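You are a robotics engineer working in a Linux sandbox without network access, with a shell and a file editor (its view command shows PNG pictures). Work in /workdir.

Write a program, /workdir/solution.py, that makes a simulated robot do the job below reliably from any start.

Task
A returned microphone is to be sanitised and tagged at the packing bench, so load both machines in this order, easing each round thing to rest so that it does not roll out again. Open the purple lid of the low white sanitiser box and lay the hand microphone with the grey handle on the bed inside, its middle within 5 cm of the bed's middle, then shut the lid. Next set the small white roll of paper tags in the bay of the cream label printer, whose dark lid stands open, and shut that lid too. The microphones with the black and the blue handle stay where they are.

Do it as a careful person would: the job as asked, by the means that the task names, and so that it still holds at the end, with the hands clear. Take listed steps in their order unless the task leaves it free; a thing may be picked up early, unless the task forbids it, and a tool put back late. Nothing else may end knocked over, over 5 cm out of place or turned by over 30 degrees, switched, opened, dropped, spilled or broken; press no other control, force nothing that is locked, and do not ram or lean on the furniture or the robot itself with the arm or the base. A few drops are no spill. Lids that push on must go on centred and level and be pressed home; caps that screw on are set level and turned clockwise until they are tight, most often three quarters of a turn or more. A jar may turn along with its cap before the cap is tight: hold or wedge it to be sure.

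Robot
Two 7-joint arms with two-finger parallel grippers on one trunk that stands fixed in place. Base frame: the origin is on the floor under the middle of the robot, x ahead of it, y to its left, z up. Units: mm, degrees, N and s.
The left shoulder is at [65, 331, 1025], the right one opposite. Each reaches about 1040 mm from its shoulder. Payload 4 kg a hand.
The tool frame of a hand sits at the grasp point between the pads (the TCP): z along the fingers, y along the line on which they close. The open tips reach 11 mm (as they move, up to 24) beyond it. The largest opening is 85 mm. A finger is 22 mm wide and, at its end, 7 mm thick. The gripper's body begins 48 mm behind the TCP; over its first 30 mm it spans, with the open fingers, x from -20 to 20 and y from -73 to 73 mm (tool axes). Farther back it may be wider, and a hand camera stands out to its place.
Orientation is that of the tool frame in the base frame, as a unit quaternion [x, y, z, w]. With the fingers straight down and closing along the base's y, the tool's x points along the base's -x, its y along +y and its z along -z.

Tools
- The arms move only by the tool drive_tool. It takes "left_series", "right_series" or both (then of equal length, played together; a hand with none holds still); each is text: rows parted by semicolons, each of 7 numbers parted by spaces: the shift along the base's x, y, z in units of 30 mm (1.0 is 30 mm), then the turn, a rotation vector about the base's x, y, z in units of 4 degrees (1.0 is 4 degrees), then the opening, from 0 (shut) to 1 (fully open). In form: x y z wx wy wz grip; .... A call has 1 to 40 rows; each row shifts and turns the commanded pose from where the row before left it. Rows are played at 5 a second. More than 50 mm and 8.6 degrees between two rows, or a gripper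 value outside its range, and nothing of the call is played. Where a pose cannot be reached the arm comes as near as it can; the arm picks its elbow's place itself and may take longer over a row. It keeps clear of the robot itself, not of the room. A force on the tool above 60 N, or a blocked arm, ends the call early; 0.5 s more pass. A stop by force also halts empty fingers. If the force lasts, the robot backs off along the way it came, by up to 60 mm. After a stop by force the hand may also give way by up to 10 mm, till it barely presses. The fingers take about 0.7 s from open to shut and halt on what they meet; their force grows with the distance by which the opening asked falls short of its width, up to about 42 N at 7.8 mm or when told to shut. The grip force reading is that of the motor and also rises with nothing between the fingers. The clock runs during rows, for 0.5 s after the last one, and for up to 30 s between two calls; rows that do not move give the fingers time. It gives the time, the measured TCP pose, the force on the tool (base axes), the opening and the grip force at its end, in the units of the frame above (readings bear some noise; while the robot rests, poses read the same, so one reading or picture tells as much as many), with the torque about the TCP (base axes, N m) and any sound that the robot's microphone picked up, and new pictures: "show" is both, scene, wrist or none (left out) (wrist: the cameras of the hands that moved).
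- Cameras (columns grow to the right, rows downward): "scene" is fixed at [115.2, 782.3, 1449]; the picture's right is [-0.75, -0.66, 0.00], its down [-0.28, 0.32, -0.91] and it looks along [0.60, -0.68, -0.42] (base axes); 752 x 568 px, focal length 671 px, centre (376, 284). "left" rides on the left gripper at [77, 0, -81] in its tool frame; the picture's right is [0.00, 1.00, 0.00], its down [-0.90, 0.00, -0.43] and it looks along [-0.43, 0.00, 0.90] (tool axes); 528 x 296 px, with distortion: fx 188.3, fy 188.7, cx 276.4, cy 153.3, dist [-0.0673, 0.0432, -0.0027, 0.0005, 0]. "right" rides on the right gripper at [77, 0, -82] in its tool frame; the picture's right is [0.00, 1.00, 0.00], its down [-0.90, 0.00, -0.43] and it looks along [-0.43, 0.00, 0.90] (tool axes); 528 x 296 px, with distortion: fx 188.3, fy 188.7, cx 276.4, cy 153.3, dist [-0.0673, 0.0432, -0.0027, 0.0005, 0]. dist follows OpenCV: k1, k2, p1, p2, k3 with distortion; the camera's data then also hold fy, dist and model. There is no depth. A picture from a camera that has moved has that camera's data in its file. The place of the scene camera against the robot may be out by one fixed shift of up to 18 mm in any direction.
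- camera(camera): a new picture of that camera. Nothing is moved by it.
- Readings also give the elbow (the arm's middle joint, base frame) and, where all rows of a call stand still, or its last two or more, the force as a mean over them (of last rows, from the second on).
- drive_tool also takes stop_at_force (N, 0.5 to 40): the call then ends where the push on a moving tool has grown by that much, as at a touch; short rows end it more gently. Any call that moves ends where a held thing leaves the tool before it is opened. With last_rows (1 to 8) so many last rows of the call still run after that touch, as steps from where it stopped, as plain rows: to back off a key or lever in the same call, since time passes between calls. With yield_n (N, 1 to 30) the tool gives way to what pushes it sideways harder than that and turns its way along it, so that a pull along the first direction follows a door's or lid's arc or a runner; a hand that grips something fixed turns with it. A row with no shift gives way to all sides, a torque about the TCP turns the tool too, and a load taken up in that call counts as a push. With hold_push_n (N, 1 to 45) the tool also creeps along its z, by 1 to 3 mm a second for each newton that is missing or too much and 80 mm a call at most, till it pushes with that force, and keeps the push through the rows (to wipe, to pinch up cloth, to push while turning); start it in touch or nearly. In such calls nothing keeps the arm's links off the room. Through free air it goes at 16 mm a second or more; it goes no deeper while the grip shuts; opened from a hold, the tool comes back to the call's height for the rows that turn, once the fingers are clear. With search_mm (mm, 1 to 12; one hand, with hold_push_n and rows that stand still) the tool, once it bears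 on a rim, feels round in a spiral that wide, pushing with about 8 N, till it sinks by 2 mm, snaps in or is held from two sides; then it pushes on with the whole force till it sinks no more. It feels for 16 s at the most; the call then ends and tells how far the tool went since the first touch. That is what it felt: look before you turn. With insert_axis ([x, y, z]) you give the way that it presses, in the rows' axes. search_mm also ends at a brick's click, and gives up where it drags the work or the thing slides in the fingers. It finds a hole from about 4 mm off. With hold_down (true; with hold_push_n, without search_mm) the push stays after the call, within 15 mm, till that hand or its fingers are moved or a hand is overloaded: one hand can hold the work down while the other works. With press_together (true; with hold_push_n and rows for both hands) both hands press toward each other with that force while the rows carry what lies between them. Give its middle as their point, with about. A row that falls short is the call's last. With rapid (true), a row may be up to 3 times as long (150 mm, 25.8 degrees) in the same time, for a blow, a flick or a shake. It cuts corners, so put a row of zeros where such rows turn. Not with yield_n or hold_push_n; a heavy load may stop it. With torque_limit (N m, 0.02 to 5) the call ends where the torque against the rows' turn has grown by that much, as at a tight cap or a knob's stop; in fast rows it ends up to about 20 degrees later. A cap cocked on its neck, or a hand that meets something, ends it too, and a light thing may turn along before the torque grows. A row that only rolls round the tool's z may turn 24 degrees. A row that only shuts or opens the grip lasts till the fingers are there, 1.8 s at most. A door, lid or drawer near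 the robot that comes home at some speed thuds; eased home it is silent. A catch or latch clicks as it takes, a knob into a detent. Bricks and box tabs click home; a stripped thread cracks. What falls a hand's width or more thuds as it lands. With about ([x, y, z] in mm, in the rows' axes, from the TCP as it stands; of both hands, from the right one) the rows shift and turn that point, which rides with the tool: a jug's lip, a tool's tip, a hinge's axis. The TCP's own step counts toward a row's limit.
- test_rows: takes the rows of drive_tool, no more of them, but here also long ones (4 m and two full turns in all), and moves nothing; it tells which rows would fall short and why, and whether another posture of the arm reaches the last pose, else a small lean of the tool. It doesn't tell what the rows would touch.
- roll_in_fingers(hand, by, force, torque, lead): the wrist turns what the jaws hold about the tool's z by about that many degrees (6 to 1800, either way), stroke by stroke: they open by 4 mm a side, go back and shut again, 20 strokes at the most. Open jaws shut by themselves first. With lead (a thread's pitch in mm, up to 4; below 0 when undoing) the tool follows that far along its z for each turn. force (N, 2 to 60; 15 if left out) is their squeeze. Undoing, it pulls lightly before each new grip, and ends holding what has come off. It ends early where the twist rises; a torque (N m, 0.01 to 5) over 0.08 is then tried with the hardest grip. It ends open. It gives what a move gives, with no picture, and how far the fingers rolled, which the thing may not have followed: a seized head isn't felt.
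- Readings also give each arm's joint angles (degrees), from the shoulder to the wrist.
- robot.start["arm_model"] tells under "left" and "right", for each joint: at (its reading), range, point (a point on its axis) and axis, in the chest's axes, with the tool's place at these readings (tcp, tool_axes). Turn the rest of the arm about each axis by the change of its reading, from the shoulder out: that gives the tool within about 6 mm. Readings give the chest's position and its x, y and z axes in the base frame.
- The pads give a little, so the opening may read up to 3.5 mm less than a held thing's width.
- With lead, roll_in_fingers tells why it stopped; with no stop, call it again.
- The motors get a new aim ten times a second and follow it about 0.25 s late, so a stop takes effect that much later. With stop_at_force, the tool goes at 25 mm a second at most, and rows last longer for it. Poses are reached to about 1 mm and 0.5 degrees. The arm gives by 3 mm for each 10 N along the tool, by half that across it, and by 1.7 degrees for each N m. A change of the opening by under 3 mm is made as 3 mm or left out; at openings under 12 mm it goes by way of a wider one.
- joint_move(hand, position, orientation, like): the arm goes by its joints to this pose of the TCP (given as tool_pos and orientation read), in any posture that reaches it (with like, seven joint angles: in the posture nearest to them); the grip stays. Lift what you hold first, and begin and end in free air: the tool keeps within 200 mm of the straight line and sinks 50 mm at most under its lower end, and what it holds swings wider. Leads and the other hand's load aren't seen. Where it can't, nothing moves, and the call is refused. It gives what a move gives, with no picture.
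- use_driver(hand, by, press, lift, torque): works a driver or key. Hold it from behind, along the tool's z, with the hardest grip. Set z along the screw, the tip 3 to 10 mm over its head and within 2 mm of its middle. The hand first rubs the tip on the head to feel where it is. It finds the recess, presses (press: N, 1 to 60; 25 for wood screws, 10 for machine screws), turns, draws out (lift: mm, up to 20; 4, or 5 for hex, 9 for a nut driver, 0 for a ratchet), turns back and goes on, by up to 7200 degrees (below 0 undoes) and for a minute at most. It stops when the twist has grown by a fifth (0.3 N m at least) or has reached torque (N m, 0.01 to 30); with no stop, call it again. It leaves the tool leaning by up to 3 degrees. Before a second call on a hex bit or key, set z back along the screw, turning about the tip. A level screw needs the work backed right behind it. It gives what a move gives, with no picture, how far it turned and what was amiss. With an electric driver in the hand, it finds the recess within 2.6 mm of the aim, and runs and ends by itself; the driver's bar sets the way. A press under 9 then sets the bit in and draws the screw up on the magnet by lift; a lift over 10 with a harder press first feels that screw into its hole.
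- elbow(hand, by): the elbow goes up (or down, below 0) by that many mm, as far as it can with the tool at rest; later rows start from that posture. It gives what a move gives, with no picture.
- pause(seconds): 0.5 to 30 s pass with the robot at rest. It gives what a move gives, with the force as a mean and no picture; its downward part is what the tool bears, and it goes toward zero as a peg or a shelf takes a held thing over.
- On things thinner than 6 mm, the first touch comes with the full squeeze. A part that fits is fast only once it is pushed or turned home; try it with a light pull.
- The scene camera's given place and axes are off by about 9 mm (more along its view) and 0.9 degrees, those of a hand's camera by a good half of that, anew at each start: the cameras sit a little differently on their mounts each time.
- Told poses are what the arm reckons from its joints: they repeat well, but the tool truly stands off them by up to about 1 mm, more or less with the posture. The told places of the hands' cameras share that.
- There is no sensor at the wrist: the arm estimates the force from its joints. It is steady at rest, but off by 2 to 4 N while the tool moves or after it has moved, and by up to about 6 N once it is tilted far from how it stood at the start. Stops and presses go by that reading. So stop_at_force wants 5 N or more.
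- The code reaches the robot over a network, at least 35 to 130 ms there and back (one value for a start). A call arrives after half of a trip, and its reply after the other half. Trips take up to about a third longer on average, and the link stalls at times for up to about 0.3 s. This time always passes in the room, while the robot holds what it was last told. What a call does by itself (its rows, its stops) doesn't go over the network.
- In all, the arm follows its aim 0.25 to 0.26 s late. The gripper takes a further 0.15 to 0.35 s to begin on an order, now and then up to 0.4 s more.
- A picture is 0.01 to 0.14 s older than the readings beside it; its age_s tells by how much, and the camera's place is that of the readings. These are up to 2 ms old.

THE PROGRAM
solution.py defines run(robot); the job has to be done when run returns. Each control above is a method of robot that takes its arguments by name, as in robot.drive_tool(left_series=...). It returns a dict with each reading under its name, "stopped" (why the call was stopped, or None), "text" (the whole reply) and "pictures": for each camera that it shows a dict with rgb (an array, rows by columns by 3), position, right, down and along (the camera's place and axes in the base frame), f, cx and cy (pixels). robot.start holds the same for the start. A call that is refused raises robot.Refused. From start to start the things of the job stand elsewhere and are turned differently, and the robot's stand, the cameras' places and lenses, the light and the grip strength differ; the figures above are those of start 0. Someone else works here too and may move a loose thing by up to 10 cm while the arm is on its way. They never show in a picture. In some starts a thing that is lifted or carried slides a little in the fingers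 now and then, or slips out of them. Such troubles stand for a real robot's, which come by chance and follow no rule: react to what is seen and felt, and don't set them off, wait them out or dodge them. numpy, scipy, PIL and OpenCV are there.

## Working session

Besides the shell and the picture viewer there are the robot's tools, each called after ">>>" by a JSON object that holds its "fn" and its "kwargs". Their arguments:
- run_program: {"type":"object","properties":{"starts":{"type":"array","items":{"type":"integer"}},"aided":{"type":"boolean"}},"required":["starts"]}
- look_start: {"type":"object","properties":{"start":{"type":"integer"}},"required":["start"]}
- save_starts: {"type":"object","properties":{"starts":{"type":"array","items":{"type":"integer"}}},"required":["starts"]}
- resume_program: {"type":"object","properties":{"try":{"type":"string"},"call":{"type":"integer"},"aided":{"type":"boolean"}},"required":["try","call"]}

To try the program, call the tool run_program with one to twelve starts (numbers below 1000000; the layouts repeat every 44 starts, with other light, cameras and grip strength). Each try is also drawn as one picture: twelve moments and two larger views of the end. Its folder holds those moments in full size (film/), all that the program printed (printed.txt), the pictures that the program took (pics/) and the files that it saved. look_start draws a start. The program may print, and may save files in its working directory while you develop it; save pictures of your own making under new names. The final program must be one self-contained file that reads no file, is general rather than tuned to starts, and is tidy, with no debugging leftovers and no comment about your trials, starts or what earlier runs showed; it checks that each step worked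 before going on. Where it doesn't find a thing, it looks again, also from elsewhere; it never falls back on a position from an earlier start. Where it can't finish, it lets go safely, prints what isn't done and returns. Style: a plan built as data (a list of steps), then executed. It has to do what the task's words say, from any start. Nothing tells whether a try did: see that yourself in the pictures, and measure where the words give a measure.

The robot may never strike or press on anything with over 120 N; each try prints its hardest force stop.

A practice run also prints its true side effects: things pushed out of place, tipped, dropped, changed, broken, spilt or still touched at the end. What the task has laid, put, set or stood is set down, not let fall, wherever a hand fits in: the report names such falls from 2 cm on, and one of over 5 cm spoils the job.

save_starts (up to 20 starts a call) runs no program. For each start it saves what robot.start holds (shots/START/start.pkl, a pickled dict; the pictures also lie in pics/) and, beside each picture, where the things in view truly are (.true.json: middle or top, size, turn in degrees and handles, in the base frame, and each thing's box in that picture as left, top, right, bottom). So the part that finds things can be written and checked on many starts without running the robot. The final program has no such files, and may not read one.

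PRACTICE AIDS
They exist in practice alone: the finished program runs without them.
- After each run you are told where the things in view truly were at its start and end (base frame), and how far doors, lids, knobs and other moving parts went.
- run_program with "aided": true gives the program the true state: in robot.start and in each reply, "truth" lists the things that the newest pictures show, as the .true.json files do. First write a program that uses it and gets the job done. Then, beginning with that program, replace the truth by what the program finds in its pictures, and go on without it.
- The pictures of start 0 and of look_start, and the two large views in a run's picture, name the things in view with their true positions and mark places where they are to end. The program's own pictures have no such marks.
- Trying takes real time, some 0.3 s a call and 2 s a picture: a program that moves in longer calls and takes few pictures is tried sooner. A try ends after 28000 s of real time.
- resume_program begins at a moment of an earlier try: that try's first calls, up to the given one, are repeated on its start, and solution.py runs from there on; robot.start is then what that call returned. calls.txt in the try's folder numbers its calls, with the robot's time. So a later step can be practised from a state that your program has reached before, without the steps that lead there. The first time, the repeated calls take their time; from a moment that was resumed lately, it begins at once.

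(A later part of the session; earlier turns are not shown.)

```bash
cd /workdir; cat src/e_models.py; cat dev/spy.py
```

```text
# -------------------------------------------------------- models of the things

DARK = (0.6, 0.6, 0.6, 0.0)
PALE = (0.0, -0.4, -0.9, 0.0)
PURPLE = (0.55, 0.8, 0.0, 0.0)
GREEN = (0.8, 0.25, 0.55, 0.0)
GREY = (0.55, 0.0, -0.55, 1.0)
BROWN = (0.0, 0.5, 0.9, 0.0)
ROLL_WIDTH, ROLL_HEIGHT = 61.5, 30.0
SPARE = 19.0  # how much wider than a thing the fingers open to come down round it, where there is room


def grid(frame, xs, ys, heights, yaws, step):
    """Rows of x, y, z and yaw over a patch that is given in a level frame."""
    rows = np.array(np.meshgrid(np.arange(*xs, step), np.arange(*ys, step), heights, yaws), float).reshape(4, -1).T
    return np.column_stack([frame.place(rows[:, :3]), rows[:, 3] + frame.yaw])


class Solid(NamedTuple):
    """The bench, or a block that stands on it, in a level frame."""
    top: float
    xs: tuple
    ys: tuple
    overhang: float = 0  # how far beyond its edges a thing that leans on it may lie

    def depth(self, points):
        """By how much the nearest of the points fails to keep clear of it."""
        x, y, z = points.T
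        inward = np.min([x - self.xs[0], self.xs[1] - x, y - self.ys[0], self.ys[1] - y], axis=0)
        return np.minimum(inward + 6, self.top + 1.5 - z).max(initial=0)


class Grip(NamedTuple):
    """A way to hold a thing."""
    pose: Pose  # of the tool, in the thing's frame
    width: float  # between the pads
    cost: float = 0
    spare: float = SPARE

    @property
    def opening(self):
        return self.width + self.spare


@dataclass(frozen=True, eq=False)
class Thing:
    """A loose round thing.  Its frame is at its middle, and level when it lies flat."""
    name: str
    parts: list
    mask: list  # the parts by which it is first looked for
    rest: float  # height of its middle over what it lies on
    axis: np.ndarray  # about which it is round
    yaws: range  # the ways in which it can lie that look different
    grips: list
    spins: range  # turns of a grip about its axis
    is_wanted: Callable  # tells it from its like, given a picture and a pose
    sure: float  # the least support with which it counts as seen
    solids: tuple = ()  # the room that one of its like takes up
    keel: float = 0  # its radius, if it rolls back onto the side it lay on
    leans: tuple = ()  # the axes about which it may lean steeply
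    tumbles: tuple = ()  # if it has fallen over: the height of its middle after each quarter turn back

    def fitted(self, picture, guess, spread):
        def posed(values):
            return guess.carry(Pose(values[:3], turn(values[3:], 1)))

        def shape(values):
            pose = posed(values)
            return [part.posed(pose) for part in self.parts]

        reach = np.clip(spread[0] * picture.scale(guess.at), 4, 20).round()
        values = fit(shape, np.zeros(6), np.array(spread, float), [picture], (reach, reach // 2 + 2, 3, 2))
        return support(shape(values), picture), posed(values)

    def settle(self, picture, guess, heights, lean):
        """The support for the best pose near a guess, and that pose: level at one of the heights if that fits."""
        spread = np.where(self.axis, 0.01, (lean, lean, 8))  # a turn about its own axis does not show
        shares, pose = self.fitted(picture, guess, (8, 8, 8, *spread))
        for height in heights:
            if abs(pose.at[2] - height) < 12:
                level = upright(*pose.at[:2], height, pose.yaw)
                flat = self.fitted(picture, level, (6, 6, 0.01, 0.01, 0.01, spread[2]))
                if flat[0].mean() > shares.mean() - 0.1:
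                    return flat
        return shares, pose

    def fits(self, picture, guesses):
        """The poses near the guesses that fit the picture, the surest first."""
        found = []
        for guess in guesses:
            shares, pose = self.settle(picture, guess, guess.at[2:], lean=15)
            score = shares.mean() - 0.05 * (abs(pose.at[2] - guess.at[2]) > 0.5)  # it is likelier to lie level
            found.append((score, pose))
        return [pose for score, pose in sorted(found, key=lambda entry: -entry[0]) if score > self.sure]

    def sightings(self, picture, places):
        """The poses of it and its like at about the places, lying level or else leaning on something."""
        level = [upright(*place) for place in scan(picture, self.mask, places, 6, 16)]
        leaning = (Pose(pose.at, pose.axes @ turn(axis, 28)) for pose, axis in product(level[:5], self.leans))
        return self.fits(picture, level) or self.fits(picture, leaning)

    def sight(self, picture, places):
        """Its pose if it lies at about one of the places; else None."""
        return next((pose for pose in self.sightings(picture, places) if self.is_wanted(picture, pose)), None)

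    def neighbours(self, picture, lying):
        """The poses of its like that lie on the bench around it."""
        places = grid(upright(*lying.at[:2], BENCH, 0), (-170, 171), (-170, 171), [self.rest], self.yaws, 6)
        found = [lying]
        for pose in self.sightings(picture, places) if self.solids else ():
            if all(np.linalg.norm(pose.at - known.at) > 30 for known in found) and not self.is_wanted(picture, pose):
                found.append(pose)
        return found[1:]

    def follow(self, picture, guess, heights=()):
        """Its pose in a close view, where part of it may be hidden; None if it is not near the guess."""
        shares, pose = self.settle(picture, guess, heights, lean=4)
        return pose if shares.max() > 0.6 and np.linalg.norm(pose.at - guess.at) < 25 else None


def has_grey_handle(picture, pose):
    """The grey handle is nearly as light as the head and of much the same hue."""
    handle, head = (picture.tones(pose.place(list(product(np.linspace(*span, 6), ys, [z]))))
                    for span, ys, z in [((-60, 20), range(-6, 7, 3), 8), ((46, 66), range(-10, 11, 5), 17)])
    if min(len(handle), len(head)) < 10:
        return False
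    change = handle - np.median(head, axis=0)
    return np.quantile(change[:, 0], 0.2) > -0.33 and -0.22 < np.median(change[:, 1]) < -0.02


def is_white(picture, pose):
    """Nothing else in the picture is much lighter than the roll."""
    own = picture.tones(pose.place(list(product((-11, 0, 11), repeat=3))))[:, 0]
    lightest = np.nanquantile(np.log(picture.rgb) @ TONES[:, 0], 0.9)
    return len(own) > 9 and np.median(own) > lightest - 0.12


def microphone_grips():
    """Across the handle, best next to the head and with the fingertips well past its axis."""
    for heading, lean, back, depth in product((180, 0), range(0, 41, 8), (0, 20, 40), (15, 13, 11, 9, 6)):
        slant, width = np.radians(lean), 31 - back / 10
        along = 26 - back - FINGER_HALF_WIDTH / np.cos(slant) - 16 * np.tan(slant)
        pose = tool_pose(along * X, pointing(heading, lean), (fingertip(width) - depth) * Z)
        cost = 15 - depth + back / 4 + (heading == 0)
        yield Grip(pose, width, cost)
        yield Grip(pose, width, cost + 8, spare=10)


def roll_grips():
    """Across the roll, with the fingertips high enough to clear the rim of the bay."""
    for tilt in range(20, 51, 3):
        slant = np.radians(tilt)
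        depth = (13 - FINGER_HALF_WIDTH * np.sin(slant)) / np.cos(slant)
        yield Grip(tool_pose(7 * Z, pointing(0, tilt), (fingertip(ROLL_WIDTH) - depth) * Z), ROLL_WIDTH)


def wheel_grips():
    """For a roll that stands on its edge: across it, or else by its faces."""
    across = [(pointing(heading, tilt), ROLL_WIDTH, 0) for heading, tilt in product((0, 180), (0, 15, 30))]
    by_faces = [(pointing(heading, 0), ROLL_HEIGHT, 2) for heading in (90, -90)]
    for axes, width, cost in across + by_faces:
        yield Grip(tool_pose(np.zeros(3), axes, (fingertip(width) - 8) * Z), width, cost)


LYING = Pose(np.zeros(3), turn(Y, 86.2))  # the microphone rests on its head and its tail
HANDLE = turned([(-77.2, 10.1), (31, 15.7)], GREY).posed(LYING)
HEAD = turned([(30, 17.4), (38, 22.6), (70.8, 22.6), (76.7, 16)], GREY).posed(LYING)
MICROPHONE = Thing(
    "grey microphone", parts=[HANDLE, HEAD], mask=[HANDLE, HEAD], rest=22, axis=X, yaws=range(0, 360, 10),
    grips=list(microphone_grips()), spins=range(-36, 37, 4), is_wanted=has_grey_handle, sure=0.67, keel=22,
    solids=(Solid(16, (-77, 30), (-14, 14)), Solid(23, (30, 77), (-23, 23))))

FACE = turned([(15, 30.6)], GREY)
CORE = [turned([(15, 11.9)], BROWN), turned([(15, 8.9)], -np.array(BROWN))]
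ROLL = Thing(
    "tag roll", parts=[FACE, *CORE], mask=[FACE], rest=15, axis=Z, yaws=range(1),
    grips=list(roll_grips()), spins=range(0, 360, 10), is_wanted=lambda picture, pose: True, sure=0.72,
    leans=(X, Y, -X, -Y))

DRUM = turned([(-15, 30.6), (15, 30.6)], GREY)  # the core shows on the upper face only
ROLL_UPSIDE_DOWN = replace(ROLL, parts=[DRUM], is_wanted=is_white, sure=0.83, leans=(), tumbles=(30.6, 15))

WHEEL = DRUM.posed(Pose(np.zeros(3), turn(Y, 90)))
ROLL_ON_EDGE = replace(
    ROLL_UPSIDE_DOWN, parts=[WHEEL], mask=[WHEEL], rest=30.6, axis=X, yaws=range(0, 180, 15),
    grips=list(wheel_grips()), spins=range(-30, 31, 10), tumbles=(15,))


BARE_BENCH = Solid(0, (-550, 50), (-320, 320))


@dataclass(frozen=True, eq=False)
class Machine:
    """A box with a hinged lid.  Its frame lies on the bench under the hinge, x away from its front."""
    name: str
    body: list  # the deck and what is on it
    lid: list  # shell and tab, about the hinge
    hinge: float  # height of the hinge
    depth: float  # of the lid, from the hinge to its front face
    height: float  # of the lid
    found_at: float  # the lid's angle before the job
    floors: tuple
    load: Thing
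    upsets: tuple  # the load as it looks when it has fallen over
    seat: np.ndarray  # middle of the place where the load rests
    seatings: tuple  # the yaws at which the load may lie there
    leeway: tuple  # how far it may lie off the seat, in mm and in degrees

    def lid_frame(self, pose, angle):
        return pose.carry(Pose(self.hinge * Z, turn(Y, angle)))

    def shape(self, values):
        """Its parts, given x, y, yaw and the lid's angle."""
        pose = upright(*values[:2], BENCH, values[2])
        frame = self.lid_frame(pose, values[3])
        return [part.posed(pose) for part in self.body] + [part.posed(frame) for part in self.lid]

    def spot(self, picture, places, angle):
        """The support for the likeliest of the places, and x, y, yaw and the lid's angle there."""
        found = []
        mask = [part.posed(upright(0, 0, -BENCH, 0)) for part in self.shape([0, 0, 0, angle])]
        for x, y, _, yaw in scan(picture, mask, places, 8, 4):
            values = fit(self.shape, [x, y, yaw, angle], [10, 10, 5, 2], [picture], (5, 3, 2))
            found.append((support(self.shape(values), picture).mean(), values))
        return max(found, key=lambda entry: entry[0])

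    def measure(self, picture, values):
        """Refine a known place and find the lid's angle afresh; with the support for deck and lid."""
        found = []
        for angle in range(0, 101, 3):
            trial = fit(self.shape, [*values[:3], angle], [3, 3, 1, 3], [picture], (5, 3, 2))
            *body, shell, tab = support(self.shape(trial), picture)
            found.append((min(np.median(body) + 0.3, shell + 0.3 * tab), trial))
        return max(found, key=lambda entry: entry[0])


SANITISER = Machine(
    "sanitiser",
    body=[block((-209.5, 8.5), (-138.5, 138.5), (37.7, 39), PALE),
          block((-189.7, -169), (12.4, 67), (40, 42), DARK),  # display
          block((-183, -163), (-82.5, -57), (40, 43.7), PURPLE),  # start key
          block((-190, -159.5), (99.5, 118.5), (40, 44.5), DARK)],  # power switch
    lid=[block((-119.5, -1), (-123.7, 123.7), (-1.8, 59.4), PURPLE),
         block((-140, -120), (-21.5, 21.5), (57, 59.2), DARK)],
    hinge=44, depth=120, height=60, found_at=0,
    floors=(BARE_BENCH, Solid(40, (-210, 10), (-140, 140), 50)),
    load=MICROPHONE, upsets=(), seat=np.array([-60.0, 0, 40]), seatings=(90, -90), leeway=(28, 15))

PRINTER = Machine(
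    "printer",
    body=[block((-209.7, 7.5), (-78.8, 78.8), (57.8, 58.5), PALE),
          block((-153.7, -135), (-30, 30), (60, 60.5), DARK),  # display
          block((-187, -169), (-34, -6), (60, 62.8), GREEN),  # print key
          block((-184.3, -154.3), (44.5, 64.5), (60, 62.5), DARK),  # power switch
          block((-89.3, -10), (-39.6, 39.6), (60, 66.3), DARK)],  # bay
    lid=[block((-98.8, -1.3), (-54.1, 54.1), (-2, 40.3), DARK),
         block((-118.3, -99.8), (-21.4, 21.4), (35.3, 40.5), DARK)],
    hinge=64, depth=100, height=41, found_at=100,
    floors=(BARE_BENCH, Solid(26, (-290, -210), (-30, 30), 20), Solid(62, (-210, 10), (-80, 80), 20)),
    load=ROLL, upsets=(ROLL_UPSIDE_DOWN, ROLL_ON_EDGE), seat=np.array([-50.0, 0, 62]), seatings=(0,), leeway=(7, 6))


# ================= dev harness
import pickle, sys, time, traceback, inspect
np.set_printoptions(precision=1,suppress=True,linewidth=200)
I=lambda v:' '.join('%.0f'%x for x in v)
F=lambda v:' '.join('%.1f'%x for x in v)
G=lambda v:' '.join('%.2f'%x for x in v)
class Spy:
    def __init__(s, robot):
        s.r=robot; s.start=robot.start; s.Refused=robot.Refused; s.shots=[]; s.truth=robot.start.get('truth') or []; s.last=robot.start; s.n=0; s.hands={}
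    def __getattr__(s,name):
        f=getattr(s.r,name)
        def call(**kw):
            s.n+=1; tag='.'.join([x.function for x in inspect.stack(0)[1:] if x.function not in('picture','look_at','move','call','<listcomp>','wrapped')][::-1][-3:]).replace('run.','').replace('real_','')
            tag=tag.split('<module>.')[-1]
            try: r=f(**kw)
            except s.r.Refused as e: print(f'#{s.n}',name,'REFUSED',e); raise
            if name=='pause' and not r['stopped'] and not r.get('heard'): s.last=r
            elif name=='camera':
                s.truth=r.get('truth') or []
                c=kw['camera']; d=dict(r['pictures'][c]); d.update(cam=c,tag=tag,truth=r.get('truth'),call=s.n,machine=STATE.get('m'),mount=HANDS[c].mount.copy(),station=STATE.get('st') and (STATE['st'].pose and (STATE['st'].pose.at,STATE['st'].pose.yaw,STATE['st'].angle)))
                d.update(tcp=np.array(s.last[c+'_tool_pos']),quat=np.array(s.last[c+'_orientation']),width=s.last[c+'_width'])
                s.shots.append(d); print(f'#{s.n} pic {len(s.shots)-1} {c} {tag}')
            elif 't' in r:
                s.last=r; h=kw.get('hand') or ('left' if 'left_series' in kw else 'right')
                ex={k:v for k,v in r.items() if not k.startswith(('left_','right_','chest','left j','right j','stopped')) and k not in('t','text','truth','pictures')}
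                print(f"#{s.n} t{r['t']:.0f} {h[0]}{name[0]} {tag} p {F(r[h+'_tool_pos'])} F {I(r[h+'_contact_force'])} w {r[h+'_width']} {r[h+'_gripper_force']:.0f} j {I(r[h+'_joint angles'])} el {I(r[h+'_elbow'])}",(r['stopped'] or '')[:75],ex or '')
            return r
        return call
STATE={}; HANDS={}
def hook(cls,name,after):
    f=getattr(cls,name)
    def wrapped(self,*a,**k):
        t=time.process_time(); r=f(self,*a,**k); after(self,r,time.process_time()-t,*a); return r
    setattr(cls,name,wrapped)
def terr(thing,pose):
    ts=[t for t in STATE['spy'].truth if t['name']==('tag roll' if thing.name=='tag roll' else 'hand microphone')]
    if pose is None: return 'None true '+str([(t['centre'],t['yaw'],t['tilt']) for t in ts])
    s=f"at {F(pose.at)} yaw {pose.yaw:.0f} tilt {np.degrees(np.arccos(min(1,pose.axes[2,2]))):.0f}"
    if ts:
        t=min(ts,key=lambda t:np.linalg.norm(pose.at-t['centre'])); s+=f" ERR {F((pose.at-t['centre'])@turn(Z,pose.yaw))} yaw {wrap(pose.yaw-t['yaw']) if thing is MICROPHONE else 0:.0f} true tilt {t['tilt']}"
    return s
def merr(m,v):
    ts=[t for t in STATE['spy'].truth if t['name']==('microphone sanitiser lid' if m is SANITISER else 'label printer lid')]
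    s=F(v[:4])
    if ts: t=ts[0]; s+=' ERR '+F(np.array(v[:4])-[*t['pivot'][:2],np.degrees(np.arctan2(-t['axis'][0],t['axis'][1])),t['now']])
    return s
hook(Hand,'__init__',lambda s,r,t,*a:HANDS.__setitem__(s.name,s))
hook(Machine,'spot',lambda s,r,t,*a:print(f'   spot {s.name} {r[0]:.2f} {merr(s,r[1])} cpu {t:.1f}'))
hook(Machine,'measure',lambda s,r,t,*a:print(f'   measure {s.name} {r[0]:.2f} {merr(s,r[1])} cpu {t:.1f}'))
def _note(s,r,t,v):
    STATE['st']=s; STATE['m']=s.machine.name
    if len(v)>4: print('   calibrated',merr(s.machine,v),'mount',G(v[4:]))
hook(Station,'note',_note)
hook(Thing,'settle',lambda s,r,t,*a:STATE.setdefault('c',[]).append(r))
def tonesof(picture,pose):
    handle, head = (picture.tones(pose.place(list(product(np.linspace(*span, 6), ys, [z])))) for span, ys, z in [((-60, 20), range(-6, 7, 3), 8), ((46, 66), range(-10, 11, 5), 17)])
    if min(len(handle),len(head))<10: return 'hidden'
    c=handle-np.median(head,0); return f'q{np.quantile(c[:,0],.2):.2f} h{np.median(c[:,1]):.2f}'
def _sight(s,r,t,p,*a):
    c=sorted(STATE.pop('c'),key=lambda e:-e[0].mean()); seen=[]; txt=[]
    for sh,q in c:
        if all(np.linalg.norm(q.at-o.at)+abs(wrap(q.yaw-o.yaw))>15 for o in seen): seen.append(q); txt.append(f"{sh.mean():.2f}({I(q.at)})"+(tonesof(p,q) if s is MICROPHONE else ''))
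    print(f'   sight {terr(s,r)} T{len(s.tumbles)} cpu {t:.1f} | '+' '.join(txt[:4]))
hook(Thing,'sight',_sight)
hook(Thing,'neighbours',lambda s,r,t,*a:(STATE.pop('c',0),r and print('   neighbours',[terr(s,q) for q in r])))
hook(Thing,'follow',lambda s,r,t,p,g,*a:print(f"   follow {G((c:=STATE.pop('c')[-1])[0])} moved {np.linalg.norm(c[1].at-g.at):.1f} {terr(s,r)}"))
def _grip(s,r,t,lying,p):
    gr,rel,seat=r; hold=gr.pose; g=lying.carry(hold); L=lambda q:np.degrees(np.arccos(min(1,-q.axes[2,2])))
    print(f'   grip hold {F(hold.at)} w {gr.width}+{gr.spare} at {I(s.pose.local(lying.at))} take lean {L(g):.0f} hd {wrap(g.yaw-s.pose.yaw):.0f} cost {s.awkwardness(g,(gr.width,gr.opening),75):.1f} put lean {L(rel):.0f} hd {wrap(rel.yaw-s.pose.yaw):.0f} cost {s.awkwardness(rel,(gr.width,),10):.1f} cpu {t:.1f}')
hook(Station,'choose_grip',_grip)
real_run=run
def run(robot):
    out=sys.stdout; sys.stdout=f=open('log.txt','w'); r=STATE['spy']=Spy(robot)
    try: real_run(r)
    except Exception: traceback.print_exc(file=f); print('CRASH')
    finally:
        pickle.dump(r.shots,open('shots.pkl','wb')); f.close(); sys.stdout=out
        print(''.join(l[:170] for l in open('log.txt') if l.startswith(('Could','Not done','Both','CRASH'))))
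```

```bash
cd /workdir; for s in 117 88; do echo == $s; grep -n "Could\|grip hold\|neighbours\|short" runs/029_start$s/log.txt | cut -c1-220; done
```

```text
== 117
29:   neighbours ['at 671.6 -120.6 902.0 yaw -130 tilt 0 ERR 2.1 -0.1 -0.0 yaw 0 true tilt 1', 'at 614.9 -78.5 902.0 yaw -125 tilt 0 ERR 1.9 -0.0 -0.0 yaw -0 true tilt 1']
30:   grip hold 14.8 8.0 15.0 w 31.0+10 at -320 -27 22 take lean 32 hd 92 cost 9.9 put lean 29 hd 97 cost 4.0 cpu 4.4
31:Could CROWD at -320 -27 22 -80 gap 16 17 black [([673.0, -119.0, 902.0], -130.0, 1)]
35:   neighbours ['at 671.7 -120.6 902.0 yaw -130 tilt 0 ERR 2.1 0.0 -0.0 yaw 0 true tilt 1', 'at 615.1 -78.5 902.0 yaw -125 tilt 0 ERR 1.8 0.1 -0.0 yaw -0 true tilt 1']
36:   grip hold 13.5 -0.0 12.2 w 31.0+19.0 at -270 45 22 take lean 16 hd 99 cost 2.5 put lean 25 hd 96 cost 4.4 cpu 5.0
37:#34 t85 rd crowd.take p 694.5 -172.2 1063.0 F -0 0 0 w 85.1 0 j 6 62 -55 5 37 114 2 el 429 -301 1226  {'right hand out of reach, approached as far as the arm can': 'row 11 (row 11: joint 4 at its end (1 is at the shou
38:Could not crowd: the right hand fell 62 mm and 35 degrees short.
41:#37 t93 rd withdraw.let_go p 696.1 -175.4 1080.5 F -1 0 -1 w 85.1 0 j 7 62 -64 1 48 115 3 el 426 -294 1229  {'right hand out of reach, approached as far as the arm can': 'row 3 (row 3: joint 3, 4, 6 at its end (1 is a
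46:   neighbours ['at 671.6 -120.5 902.0 yaw -130 tilt 0 ERR 2.0 -0.1 -0.0 yaw 0 true tilt 1', 'at 614.9 -78.4 902.0 yaw -125 tilt 0 ERR 1.8 -0.1 -0.0 yaw -0 true tilt 1']
47:   grip hold -27.1 -0.0 13.7 w 27.0+19.0 at -342 108 22 take lean 24 hd 102 cost 3.1 put lean 33 hd 100 cost 4.5 cpu 4.8
48:Could CROWD at -342 108 22 -78 gap 15 21 black [([673.0, -119.0, 902.0], -130.0, 1)]
52:   neighbours ['at 671.6 -120.7 902.0 yaw -130 tilt 0 ERR 2.2 0.0 -0.0 yaw 0 true tilt 1', 'at 614.8 -78.6 902.0 yaw -125 tilt 0 ERR 2.0 -0.0 -0.0 yaw -0 true tilt 1']
53:   grip hold 13.5 -0.0 12.2 w 31.0+19.0 at -270 45 22 take lean 16 hd 99 cost 2.5 put lean 25 hd 96 cost 4.4 cpu 4.9
72:Could PLACED black [([652.0, -106.0, 902.0], -102.0, 1)]
76:   neighbours ['at 613.4 -77.1 902.0 yaw -123 tilt 0 ERR 1.2 0.1 -0.0 yaw -1 true tilt 1', 'at 652.0 -107.6 902.0 yaw -102 tilt 0 ERR 1.6 0.4 -0.0 yaw -0 true tilt 1']
77:   grip hold 13.5 -0.8 12.1 w 31.0+19.0 at -342 106 22 take lean 16 hd 104 cost 2.5 put lean 25 hd 96 cost 4.4 cpu 9.4
99:Could AFTER black [([652.0, -106.0, 902.0], -102.0, 1)]
102:   neighbours ['at 612.7 -77.8 902.0 yaw -123 tilt 0 ERR 2.2 -0.2 -0.0 yaw -1 true tilt 1', 'at 651.7 -107.7 902.0 yaw -102 tilt 0 ERR 1.7 0.0 -0.0 yaw -0 true tilt 1']
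103:   grip hold 14.8 6.9 15.5 w 31.0+19.0 at -311 -21 22 take lean 29 hd 76 cost 3.3 put lean 29 hd 97 cost 4.0 cpu 9.4
104:Could CROWD at -311 -21 22 -97 gap 16 21 black [([652.0, -106.0, 902.0], -102.0, 1)]
111:   grip hold 14.8 -8.0 15.0 w 31.0+19.0 at -58 3 62 take lean 32 hd 98 cost 4.7 put lean 29 hd 97 cost 4.0 cpu 8.4
149:Could PLACED black [([652.0, -106.0, 902.0], -102.0, 1)]
153:   neighbours ['at 651.5 -107.3 902.0 yaw -102 tilt 0 ERR 1.4 -0.2 -0.0 yaw -0 true tilt 1', 'at 613.1 -77.0 902.0 yaw -123 tilt 0 ERR 1.3 -0.2 -0.0 yaw -1 true tilt 1']
154:   grip hold -25.3 -0.0 14.9 w 27.0+19.0 at -313 -21 22 take lean 8 hd 84 cost 1.3 put lean 37 hd 95 cost 4.7 cpu 12.3
177:Could not lay the grey microphone on the bed: the grey microphone does not lie in its seat.
192:   grip hold 10.8 2.6 12.2 w 31.0+19.0 at -157 80 62 take lean 34 hd 12 cost 4.2 put lean 37 hd 102 cost 4.9 cpu 11.6
220:Could AFTER black [([652.0, -106.0, 902.0], -102.0, 1)]
223:   neighbours ['at 613.1 -77.1 902.0 yaw -123 tilt 0 ERR 1.5 -0.2 -0.0 yaw -1 true tilt 1', 'at 651.7 -107.3 902.0 yaw -102 tilt 0 ERR 1.4 0.0 -0.0 yaw -0 true tilt 1']
224:   grip hold 5.9 0.0 14.1 w 31.0+19.0 at -336 60 22 take lean 16 hd 101 cost 2.4 put lean 29 hd 97 cost 3.9 cpu 13.3
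225:Could CROWD at -336 60 22 101 gap 8 17 black [([652.0, -106.0, 902.0], -102.0, 1)]
232:   grip hold 12.8 -4.6 12.6 w 31.0+19.0 at -66 2 62 take lean 31 hd 99 cost 5.1 put lean 31 hd 99 cost 4.2 cpu 13.5
242:#222 t505 rd crowd.put p 691.4 -169.3 988.7 F 0 -1 -3 w 30.4 41 j 25 71 -54 2 81 117 -139 el 422 -168 1165  {'right hand out of reach, approached as far as the arm can': 'row 37 (row 37: joint 4, 6 at its end (1 is a
244:Could not crowd: the right hand fell 36 mm and 5 degrees short.
247:#226 t514 rd withdraw p 700.2 -180.7 987.5 F 0 0 -2 w 30.4 41 j 24 71 -42 1 69 116 -136 el 425 -172 1163  {'right hand out of reach, approached as far as the arm can': 'row 1 (row 1: joint 4, 6 at its end (1 is at th
255:   neighbours ['at 613.0 -77.2 902.0 yaw -123 tilt 0 ERR 1.5 -0.2 -0.0 yaw -1 true tilt 1', 'at 651.6 -107.2 902.0 yaw -102 tilt 0 ERR 1.2 -0.1 -0.0 yaw -0 true tilt 1']
256:   grip hold -27.4 6.2 13.9 w 27.0+19.0 at -319 -31 22 take lean 39 hd 71 cost 4.2 put lean 37 hd 102 cost 4.9 cpu 14.3
257:Could CROWD at -319 -31 22 -95 gap 13 16 black [([652.0, -106.0, 902.0], -102.0, 1)]
261:   neighbours ['at 613.3 -77.2 902.0 yaw -123 tilt 0 ERR 1.4 0.0 -0.0 yaw -1 true tilt 1', 'at 651.9 -107.3 902.0 yaw -102 tilt 0 ERR 1.3 0.2 -0.0 yaw -0 true tilt 1']
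262:   grip hold 5.9 0.0 14.1 w 31.0+19.0 at -303 -0 22 take lean 16 hd 105 cost 2.6 put lean 29 hd 97 cost 3.9 cpu 14.6
300:Could not crowd: the grey microphone met something above its seat.
311:   neighbours ['at 613.1 -77.6 902.0 yaw -123 tilt 0 ERR 2.7 0.6 -0.0 yaw -1 true tilt 1', 'at 650.5 -95.3 902.0 yaw -109 tilt 0 ERR 1.4 -0.0 -0.0 yaw 0 true tilt 1']
312:   grip hold -5.9 3.9 13.7 w 29.0+19.0 at -321 -0 22 take lean 22 hd 92 cost 2.9 put lean 29 hd 97 cost 3.9 cpu 14.4
313:Could CROWD at -321 -0 22 -84 gap 12 18 black [([651.0, -94.0, 902.0], -109.0, 1)]
317:   neighbours ['at 613.1 -77.5 902.0 yaw -123 tilt 0 ERR 2.6 0.5 -0.0 yaw -1 true tilt 1', 'at 650.5 -95.3 902.0 yaw -109 tilt 0 ERR 1.4 -0.1 -0.0 yaw 0 true tilt 1']
318:   grip hold 13.5 -3.4 11.7 w 31.0+19.0 at -276 -2 22 take lean 22 hd 90 cost 3.0 put lean 25 hd 96 cost 4.4 cpu 14.7
337:Could PLACED black [([651.0, -94.0, 902.0], -109.0, 1)]
341:   neighbours ['at 612.8 -77.1 902.0 yaw -123 tilt 0 ERR 2.4 0.1 -0.0 yaw -1 true tilt 1', 'at 650.3 -95.2 902.0 yaw -109 tilt 0 ERR 1.3 -0.3 -0.0 yaw 0 true tilt 1']
342:   grip hold 15.0 1.0 14.6 w 31.0+19.0 at -323 -2 22 take lean 4 hd 97 cost 1.2 put lean 36 hd 90 cost 4.6 cpu 10.5
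364:Could AFTER black [([651.0, -94.0, 902.0], -109.0, 1)]
== 88
29:   neighbours ['at 559.3 440.8 902.0 yaw -85 tilt 0 ERR 0.1 -0.7 -0.0 yaw 0 true tilt 1', 'at 489.6 430.7 902.0 yaw -80 tilt 0 ERR 0.2 -0.4 -0.0 yaw -0 true tilt 1']
30:   grip hold -25.9 -0.0 14.4 w 27.0+19.0 at -323 24 22 take lean 16 hd 93 cost 3.2 put lean 32 hd 98 cost 5.0 cpu 4.4
31:Could CROWD at -323 24 22 -87 gap 8 17 black [([560.0, 441.0, 902.0], -85.0, 1)]
35:   neighbours ['at 559.3 440.6 902.0 yaw -85 tilt 0 ERR 0.3 -0.7 -0.0 yaw 0 true tilt 1', 'at 489.6 430.6 902.0 yaw -80 tilt 0 ERR 0.3 -0.4 -0.0 yaw -0 true tilt 1']
36:   grip hold 15.0 0.0 12.7 w 31.0+19.0 at -280 -21 22 take lean 0 hd 105 cost 2.0 put lean 28 hd 90 cost 4.5 cpu 4.9
44:Could not crowd: the grey microphone is no longer where it was seen.
52:   neighbours ['at 559.2 440.9 902.0 yaw -85 tilt 0 ERR 0.1 -0.8 -0.0 yaw 0 true tilt 1', 'at 489.7 430.9 902.0 yaw -80 tilt 0 ERR -0.0 -0.3 -0.0 yaw -0 true tilt 1']
53:   grip hold 15.0 -3.0 14.3 w 31.0+10 at -328 11 22 take lean 12 hd -82 cost 3.0 put lean 28 hd 90 cost 4.5 cpu 4.9
54:Could CROWD at -328 11 22 98 gap 11 16 black [([560.0, 441.0, 902.0], -85.0, 1)]
76:   neighbours ['at 559.6 440.8 902.0 yaw -85 tilt 0 ERR 0.2 -0.4 -0.0 yaw -0 true tilt 1', 'at 490.3 430.7 902.0 yaw -81 tilt 0 ERR 0.3 0.2 -0.0 yaw -1 true tilt 1']
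77:   grip hold 15.0 0.0 12.7 w 31.0+19.0 at -303 -116 22 take lean 0 hd 102 cost 2.1 put lean 28 hd 90 cost 4.5 cpu 4.7
87:Could not crowd: it slipped out of the left hand.
95:   neighbours ['at 559.1 440.7 902.0 yaw -85 tilt 0 ERR 0.2 -0.9 -0.0 yaw 0 true tilt 1', 'at 489.4 430.6 902.0 yaw -80 tilt 0 ERR 0.3 -0.6 -0.0 yaw -0 true tilt 1']
96:   grip hold -25.5 -1.8 12.7 w 27.0+10 at -318 -17 22 take lean 11 hd -82 cost 2.8 put lean 29 hd 94 cost 5.6 cpu 4.7
97:Could CROWD at -318 -17 22 97 gap 16 19 black [([560.0, 441.0, 902.0], -85.0, 1)]
101:   neighbours ['at 559.1 440.7 902.0 yaw -85 tilt 0 ERR 0.2 -0.9 -0.0 yaw -0 true tilt 1', 'at 489.6 430.6 902.0 yaw -80 tilt 0 ERR 0.3 -0.5 -0.0 yaw -0 true tilt 1']
102:   grip hold 15.0 0.0 12.7 w 31.0+19.0 at -304 -117 22 take lean 0 hd 102 cost 2.1 put lean 28 hd 90 cost 4.5 cpu 4.6
141:Could PLACED black [([560.0, 441.0, 902.0], -85.0, 1)]
145:   neighbours ['at 559.1 441.1 902.0 yaw -85 tilt 0 ERR -0.2 -0.9 -0.0 yaw 0 true tilt 1', 'at 489.3 430.9 902.0 yaw -80 tilt 0 ERR 0.0 -0.7 -0.0 yaw -0 true tilt 1']
146:   grip hold -25.0 -3.1 14.7 w 27.0+10 at -321 -16 22 take lean 12 hd -83 cost 2.9 put lean 28 hd -90 cost 4.7 cpu 7.2
161:Could not lay the grey microphone on the bed: the grey microphone met something above its seat.
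173:   neighbours ['at 559.3 440.9 902.0 yaw -85 tilt 0 ERR 0.0 -0.7 -0.0 yaw 0 true tilt 1', 'at 489.7 431.0 902.0 yaw -80 tilt 0 ERR 0.0 -0.3 -0.0 yaw -0 true tilt 1']
174:   grip hold -46.5 -4.2 14.7 w 27.0+10 at -323 -18 22 take lean 35 hd 87 cost 6.5 put lean 44 hd 108 cost 6.5 cpu 7.3
176:#158 t357 ld load.bring.take p 640.3 310.5 983.3 F 0 -1 0 w 37.2 0 j 20 65 33 21 1 118 -91 el 423 207 1199  {'left hand out of reach, approached as far as the arm can': 'row 4 (row 4: joint 6 at its end (1 is at the 
185:Could not lay the grey microphone on the bed: it slipped out of the left hand.
194:   neighbours ['at 559.5 441.1 902.0 yaw -85 tilt 0 ERR -0.2 -0.5 -0.0 yaw -0 true tilt 1']
195:   grip hold 15.0 0.9 12.6 w 31.0+19.0 at -258 -49 22 take lean 4 hd -65 cost 1.8 put lean 28 hd 90 cost 4.5 cpu 6.8
217:Could AFTER black [([560.0, 441.0, 902.0], -85.0, 1)]
220:   neighbours ['at 559.3 441.0 902.0 yaw -85 tilt 0 ERR -0.0 -0.7 -0.0 yaw 0 true tilt 1', 'at 488.2 429.8 894.3 yaw -80 tilt 2 ERR 0.9 -2.0 -7.7 yaw 0 true tilt 1']
221:   grip hold 15.0 0.0 12.7 w 31.0+10 at -330 42 22 take lean 0 hd -76 cost 1.7 put lean 28 hd -90 cost 4.7 cpu 8.0
222:Could CROWD at -330 42 22 -76 gap 13 20 black [([560.0, 441.0, 902.0], -85.0, 1)]
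229:   grip hold 15.0 -10.4 14.3 w 31.0+10 at -58 -2 62 take lean 36 hd 90 cost 5.3 put lean 28 hd 90 cost 4.5 cpu 7.8
267:Could PLACED black [([560.0, 441.0, 902.0], -85.0, 1)]
271:   neighbours ['at 559.2 439.6 899.1 yaw -85 tilt 10 ERR 1.3 -0.9 -2.9 yaw 0 true tilt 1', 'at 488.3 429.5 895.2 yaw -80 tilt 2 ERR 1.2 -2.0 -6.8 yaw 0 true tilt 1']
272:   grip hold 15.1 2.4 17.3 w 31.0+19.0 at -329 42 16 take lean 11 hd 104 cost 3.0 put lean 29 hd 94 cost 4.7 cpu 7.1
297:Could AFTER black [([560.0, 441.0, 902.0], -85.0, 1)]
300:   neighbours ['at 559.5 440.9 902.0 yaw -85 tilt 0 ERR 0.1 -0.5 -0.0 yaw 0 true tilt 1', 'at 486.9 428.4 887.6 yaw -82 tilt 9 ERR 2.2 -3.4 -14.4 yaw -2 true tilt 1']
301:   grip hold 15.0 4.9 17.0 w 31.0+10 at -321 -26 22 take lean 16 hd -75 cost 3.2 put lean 28 hd -90 cost 4.7 cpu 7.3
302:Could CROWD at -321 -26 22 -75 gap 14 17 black [([560.0, 441.0, 902.0], -85.0, 1)]
309:   grip hold 15.0 -9.4 15.0 w 31.0+10 at -59 -0 62 take lean 32 hd 90 cost 4.9 put lean 28 hd 90 cost 4.5 cpu 6.5
329:#300 t636 ld crowd.take p 631.6 402.1 1047.3 F 0 -1 -0 w 85.2 0 j -7 54 7 22 -8 118 79 el 398 378 1271  {'left hand out of reach, approached as far as the arm can': 'row 13 (row 13: joint 6 at its end (1 is at the sh
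330:Could not crowd: the left hand fell 13 mm and 6 degrees short.
331:#301 t636 ld withdraw.let_go p 631.7 402.2 1050.8 F 1 -0 -2 w 85.2 0 j -9 54 -3 21 1 117 77 el 395 388 1272  {'left hand out of reach, approached as far as the arm can': 'row 1 (row 1: joint 6 at its end (1 is at the
338:   neighbours ['at 559.2 440.9 902.0 yaw -85 tilt 0 ERR 0.0 -0.8 -0.0 yaw -0 true tilt 1', 'at 489.3 430.8 902.0 yaw -80 tilt 0 ERR 0.1 -0.7 -0.0 yaw -0 true tilt 1']
339:   grip hold -25.0 3.6 12.5 w 27.0+10 at -326 5 22 take lean 16 hd -80 cost 3.4 put lean 28 hd 90 cost 4.5 cpu 7.6
340:Could CROWD at -326 5 22 -80 gap 10 15 black [([560.0, 441.0, 902.0], -85.0, 1)]
344:   neighbours ['at 559.2 441.0 902.0 yaw -85 tilt 0 ERR -0.1 -0.8 -0.0 yaw 0 true tilt 1', 'at 489.3 430.8 902.0 yaw -80 tilt 0 ERR 0.1 -0.7 -0.0 yaw -0 true tilt 1']
345:   grip hold 15.0 -1.8 12.5 w 31.0+19.0 at -275 -2 22 take lean 8 hd 104 cost 2.8 put lean 28 hd 90 cost 4.5 cpu 7.8
346:#312 t670 ld crowd.take p 626.2 437.5 1038.5 F 0 -0 0 w 85.2 0 j -12 55 -2 21 0 118 83 el 398 405 1264  {'left hand out of reach, approached as far as the arm can': 'row 13 (row 13: joint 6 at its end (1 is at the sh
347:#313 t671 ld crowd.take p 637.7 436.7 1025.4 F 0 -1 -0 w 36.7 0 j -12 58 -8 18 6 117 82 el 406 412 1250  {'left hand out of reach, approached as far as the arm can': 'row 2 (row 2: joint 6 at its end (1 is at the sho
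348:Could not crowd: the left hand fell 59 mm and 3 degrees short.
349:#314 t672 ld withdraw.let_go p 637.5 437.2 1028.3 F 0 -1 -0 w 36.7 0 j -12 57 -2 18 1 118 84 el 406 406 1252  {'left hand out of reach, approached as far as the arm can': 'row 1 (row 1: joint 6 at its end (1 is at th
356:   neighbours ['at 558.7 440.9 902.0 yaw -85 tilt 0 ERR 0.0 -1.3 -0.0 yaw -0 true tilt 1', 'at 489.3 430.5 902.0 yaw -80 tilt 0 ERR 0.3 -0.7 -0.0 yaw -0 true tilt 1']
357:   grip hold 15.0 3.5 12.2 w 31.0+10 at -317 22 22 take lean 16 hd -88 cost 5.3 put lean 28 hd -90 cost 4.7 cpu 7.9
358:Could CROWD at -317 22 22 -88 gap 13 22 black [([560.0, 441.0, 902.0], -85.0, 1)]
362:   neighbours ['at 558.9 441.0 902.0 yaw -85 tilt 0 ERR -0.0 -1.1 -0.0 yaw -0 true tilt 1', 'at 489.4 430.6 902.0 yaw -80 tilt 0 ERR 0.3 -0.7 -0.0 yaw -0 true tilt 1']
363:   grip hold 15.0 -1.8 12.5 w 31.0+19.0 at -275 -2 22 take lean 8 hd 104 cost 2.8 put lean 28 hd 90 cost 4.5 cpu 7.6
364:#325 t705 ld crowd.take p 633.3 400.2 1042.0 F 1 -1 -1 w 84.8 0 j -8 55 3 21 -5 118 79 el 401 381 1266  {'left hand out of reach, approached as far as the arm can': 'row 13 (row 13: joint 6 at its end (1 is at the sh
365:#326 t706 ld crowd.take p 643.7 400.0 1030.4 F 1 -1 0 w 40.8 0 j -8 57 3 19 -5 117 80 el 409 382 1255  {'left hand out of reach, approached as far as the arm can': 'row 2 (row 2: joint 6 at its end (1 is at the shoul
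366:Could not crowd: the left hand fell 65 mm and 5 degrees short.
367:#327 t707 ld withdraw.let_go p 643.6 400.0 1033.3 F 2 -1 -0 w 40.8 0 j -9 57 -4 18 1 118 78 el 408 389 1255  {'left hand out of reach, approached as far as the arm can': 'row 1 (row 1: joint 6 at its end (1 is at the
```

```bash
cd /workdir; for s in 94 93; do echo == $s; grep -n "Could\|grip hold\|neighbours\|short" runs/029_start$s/log.txt | cut -c1-220; done
```

```text
== 94
29:   neighbours ['at 558.7 491.1 902.0 yaw -85 tilt 0 ERR -0.2 -1.3 0.0 yaw 0 true tilt 1', 'at 488.8 481.1 902.0 yaw -80 tilt 0 ERR -0.3 -1.2 -0.0 yaw -0 true tilt 1']
30:   grip hold 15.1 3.6 17.1 w 31.0+10 at -320 -16 22 take lean 14 hd 97 cost 3.2 put lean 29 hd 94 cost 4.6 cpu 4.4
31:Could CROWD at -320 -16 22 -82 gap 16 19 black [([560.0, 491.0, 902.0], -85.0, 1)]
35:   neighbours ['at 558.7 491.3 902.0 yaw -85 tilt 0 ERR -0.4 -1.3 -0.0 yaw 0 true tilt 1', 'at 488.8 481.1 902.0 yaw -80 tilt 0 ERR -0.3 -1.2 -0.0 yaw -0 true tilt 1']
36:   grip hold 15.0 0.0 14.7 w 31.0+19.0 at -304 66 22 take lean 0 hd 82 cost 1.2 put lean 32 hd 90 cost 4.8 cpu 4.9
57:#54 t133 ld crowd.take p 657.4 442.6 1014.4 F -1 -2 -1 w 41.2 0 j -6 61 11 13 -1 118 -87 el 427 373 1227  {'left hand out of reach, approached as far as the arm can': 'row 3 (row 3: joint 6 at its end (1 is at the sho
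58:Could not crowd: the left hand fell 35 mm and 0 degrees short.
59:#55 t134 ld withdraw.let_go p 657.5 440.7 1019.2 F 0 -0 -2 w 41.2 0 j -6 60 11 14 -1 117 -87 el 423 371 1234  {'left hand out of reach, approached as far as the arm can': 'row 1 (row 1: joint 6 at its end (1 is at the
66:   neighbours ['at 558.8 491.2 902.0 yaw -85 tilt 0 ERR -0.4 -1.2 0.0 yaw 0 true tilt 1', 'at 489.0 481.1 902.0 yaw -80 tilt 0 ERR -0.3 -1.0 -0.0 yaw -0 true tilt 1']
67:   grip hold 10.6 2.0 14.4 w 31.0+10 at -325 37 22 take lean 11 hd -82 cost 3.1 put lean 29 hd 94 cost 6.0 cpu 4.5
68:Could CROWD at -325 37 22 -84 gap 10 19 black [([560.0, 491.0, 902.0], -85.0, 1)]
72:   neighbours ['at 558.8 491.3 902.0 yaw -85 tilt 0 ERR -0.4 -1.2 -0.0 yaw 0 true tilt 1', 'at 489.0 481.4 902.0 yaw -80 tilt 0 ERR -0.5 -0.9 -0.0 yaw -0 true tilt 1']
73:   grip hold 15.0 0.0 14.7 w 31.0+19.0 at -277 2 22 take lean 0 hd 100 cost 1.8 put lean 32 hd 90 cost 4.8 cpu 4.6
92:Could PLACED black [([560.0, 491.0, 902.0], -85.0, 1)]
96:   neighbours ['at 558.6 491.4 902.0 yaw -85 tilt 0 ERR -0.5 -1.4 0.0 yaw 0 true tilt 1', 'at 488.8 481.4 902.0 yaw -80 tilt 0 ERR -0.6 -1.1 -0.0 yaw -0 true tilt 1']
97:   grip hold 10.6 1.0 14.5 w 31.0+19.0 at -326 38 22 take lean 9 hd -82 cost 2.8 put lean 29 hd 94 cost 6.0 cpu 7.7
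119:Could AFTER black [([560.0, 491.0, 902.0], -85.0, 1)]
122:   neighbours ['at 558.7 491.5 902.0 yaw -85 tilt 0 ERR -0.6 -1.2 -0.0 yaw 0 true tilt 1', 'at 489.0 481.3 902.0 yaw -80 tilt 0 ERR -0.5 -1.0 -0.0 yaw -0 true tilt 1']
123:   grip hold -34.2 -3.0 14.1 w 27.0+10 at -320 -13 22 take lean 20 hd 90 cost 3.6 put lean 32 hd 98 cost 5.0 cpu 8.2
124:Could CROWD at -320 -13 22 94 gap 18 19 black [([560.0, 491.0, 902.0], -85.0, 1)]
131:   grip hold 10.2 9.3 14.8 w 31.0+10 at -60 0 62 take lean 33 hd 95 cost 6.1 put lean 33 hd 94 cost 5.0 cpu 8.0
152:#139 t315 ld crowd.take p 678.4 406.7 992.2 F 0 -1 0 w 37.2 0 j 2 65 20 9 -2 118 -84 el 443 326 1199  {'left hand out of reach, approached as far as the arm can': 'row 4 (row 4: joint 6 at its end (1 is at the should
165:Could not crowd: the grey microphone met something above its seat.
169:#155 t338 ld withdraw.let_go p 672.9 422.1 1001.7 F -0 -1 -2 w 35.9 0 j 0 64 20 10 -2 118 -85 el 439 333 1207  {'left hand out of reach, approached as far as the arm can': 'row 3 (row 3: joint 6 at its end (1 is at t
176:   neighbours ['at 511.9 482.5 902.0 yaw -88 tilt 0 ERR -0.5 -1.1 0.0 yaw 0 true tilt 1', 'at 472.2 480.4 902.0 yaw -93 tilt 0 ERR -0.3 -0.8 0.0 yaw -0 true tilt 1']
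177:   grip hold 15.0 0.0 14.7 w 31.0+19.0 at -322 -31 22 take lean 0 hd -86 cost 1.9 put lean 32 hd 90 cost 4.8 cpu 8.1
178:Could CROWD at -322 -31 22 94 gap 8 14 black []
182:   neighbours ['at 511.8 482.4 902.0 yaw -88 tilt 0 ERR -0.5 -1.2 0.0 yaw 0 true tilt 1']
183:   grip hold 15.0 0.0 14.7 w 31.0+19.0 at -264 -79 22 take lean 0 hd -74 cost 1.6 put lean 32 hd 90 cost 4.8 cpu 7.7
202:Could PLACED black []
206:   neighbours ['at 511.6 482.3 902.0 yaw -88 tilt 0 ERR -0.4 -1.4 0.0 yaw -0 true tilt 1', 'at 472.0 480.0 902.0 yaw -93 tilt 0 ERR 0.0 -1.0 0.0 yaw -0 true tilt 1']
207:   grip hold 15.0 0.0 14.7 w 31.0+19.0 at -323 -32 22 take lean 0 hd -86 cost 2.0 put lean 32 hd 90 cost 4.8 cpu 12.6
229:Could AFTER black []
232:   neighbours ['at 511.6 482.3 902.0 yaw -88 tilt 0 ERR -0.3 -1.4 0.0 yaw -0 true tilt 1', 'at 472.0 480.1 902.0 yaw -94 tilt 0 ERR -0.1 -1.0 0.0 yaw -1 true tilt 1']
233:   grip hold 15.0 0.0 14.7 w 31.0+19.0 at -314 -28 22 take lean 0 hd -95 cost 2.1 put lean 32 hd 90 cost 4.8 cpu 12.6
234:Could CROWD at -314 -28 22 -95 gap 17 21 black []
241:   grip hold 15.0 -10.4 14.3 w 31.0+10 at -60 1 62 take lean 36 hd 91 cost 5.3 put lean 32 hd 90 cost 4.8 cpu 13.4
246:Could not crowd: the grey microphone is no longer where it was seen.
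254:   neighbours ['at 511.7 482.3 902.0 yaw -88 tilt 0 ERR -0.3 -1.3 0.0 yaw 0 true tilt 1', 'at 472.0 480.2 902.0 yaw -93 tilt 0 ERR -0.2 -1.0 -0.0 yaw -0 true tilt 1']
255:   grip hold 15.0 0.0 14.7 w 31.0+19.0 at -330 33 22 take lean 0 hd 95 cost 1.5 put lean 32 hd 90 cost 4.8 cpu 13.9
256:Could CROWD at -330 33 22 95 gap 15 22 black []
263:   grip hold 15.0 -10.4 14.3 w 31.0+10 at -49 28 62 take lean 36 hd 93 cost 5.3 put lean 32 hd 90 cost 4.8 cpu 13.5
302:Could PLACED black []
306:   neighbours ['at 511.7 482.4 902.0 yaw -88 tilt 0 ERR -0.4 -1.3 0.0 yaw 0 true tilt 1', 'at 472.0 480.2 902.0 yaw -93 tilt 0 ERR -0.2 -1.0 0.0 yaw -0 true tilt 1']
307:   grip hold 15.0 0.0 14.7 w 31.0+19.0 at -330 34 22 take lean 0 hd -85 cost 2.1 put lean 32 hd 90 cost 4.8 cpu 8.0
329:Could AFTER black []
== 93
35:   neighbours ['at 118.0 674.0 902.0 yaw -40 tilt 0 ERR -2.8 0.3 0.0 yaw 0 true tilt 1', 'at 75.9 617.4 902.0 yaw -35 tilt 0 ERR -1.7 0.5 -0.0 yaw -0 true tilt 1']
36:   grip hold 15.0 -6.9 12.9 w 31.0+10 at -333 39 22 take lean 28 hd 90 cost 3.9 put lean 12 hd 90 cost 2.7 cpu 4.9
37:Could CROWD at -333 39 22 90 gap 7 19 black [([120.0, 672.0, 902.0], -40.0, 1)]
41:   neighbours ['at 118.1 674.1 902.0 yaw -40 tilt 0 ERR -2.8 0.4 0.0 yaw 0 true tilt 1', 'at 76.1 617.5 902.0 yaw -35 tilt 0 ERR -1.6 0.7 -0.0 yaw -0 true tilt 1']
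42:   grip hold 15.0 0.0 8.7 w 31.0+19.0 at -296 -35 22 take lean 0 hd 92 cost 1.5 put lean 12 hd 90 cost 2.7 cpu 4.6
67:Could not crowd: the fingers met something on the way down.
75:   neighbours ['at 117.8 674.5 902.0 yaw -40 tilt 0 ERR -3.3 0.5 0.0 yaw 0 true tilt 1', 'at 75.8 617.6 902.0 yaw -35 tilt 0 ERR -1.9 0.6 -0.0 yaw -0 true tilt 1']
76:   grip hold 15.0 1.2 8.6 w 31.0+10 at -336 92 22 take lean 8 hd 96 cost 2.0 put lean 12 hd 90 cost 2.7 cpu 4.5
77:Could CROWD at -336 92 22 -84 gap 10 21 black [([120.0, 672.0, 902.0], -40.0, 1)]
81:   neighbours ['at 75.9 617.7 902.0 yaw -35 tilt 0 ERR -1.8 0.7 0.0 yaw -0 true tilt 1', 'at 117.6 674.8 902.0 yaw -40 tilt 0 ERR -3.6 0.6 0.0 yaw 0 true tilt 1']
82:   grip hold 15.0 0.0 8.7 w 31.0+19.0 at -275 2 22 take lean 0 hd 89 cost 1.3 put lean 12 hd 90 cost 2.7 cpu 4.6
106:Could not crowd: the grey microphone is no longer where it was seen.
114:   neighbours ['at 117.8 674.6 902.0 yaw -40 tilt 0 ERR -3.4 0.6 -0.0 yaw 0 true tilt 1']
115:   grip hold 15.0 6.9 12.9 w 31.0+10 at -338 77 22 take lean 28 hd 107 cost 4.2 put lean 12 hd 90 cost 2.7 cpu 4.3
116:Could CROWD at -338 77 22 -73 gap 16 20 black [([120.0, 672.0, 902.0], -40.0, 1)]
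120:   neighbours ['at 117.6 674.7 902.0 yaw -40 tilt 0 ERR -3.5 0.6 -0.0 yaw 0 true tilt 1', 'at 75.7 618.0 902.0 yaw -35 tilt 0 ERR -2.2 0.9 -0.0 yaw 0 true tilt 1']
121:   grip hold 15.0 0.0 8.7 w 31.0+19.0 at -266 84 22 take lean 0 hd 100 cost 1.4 put lean 12 hd 90 cost 2.7 cpu 4.6
127:Could not crowd: the fingers met something on the way down.
```

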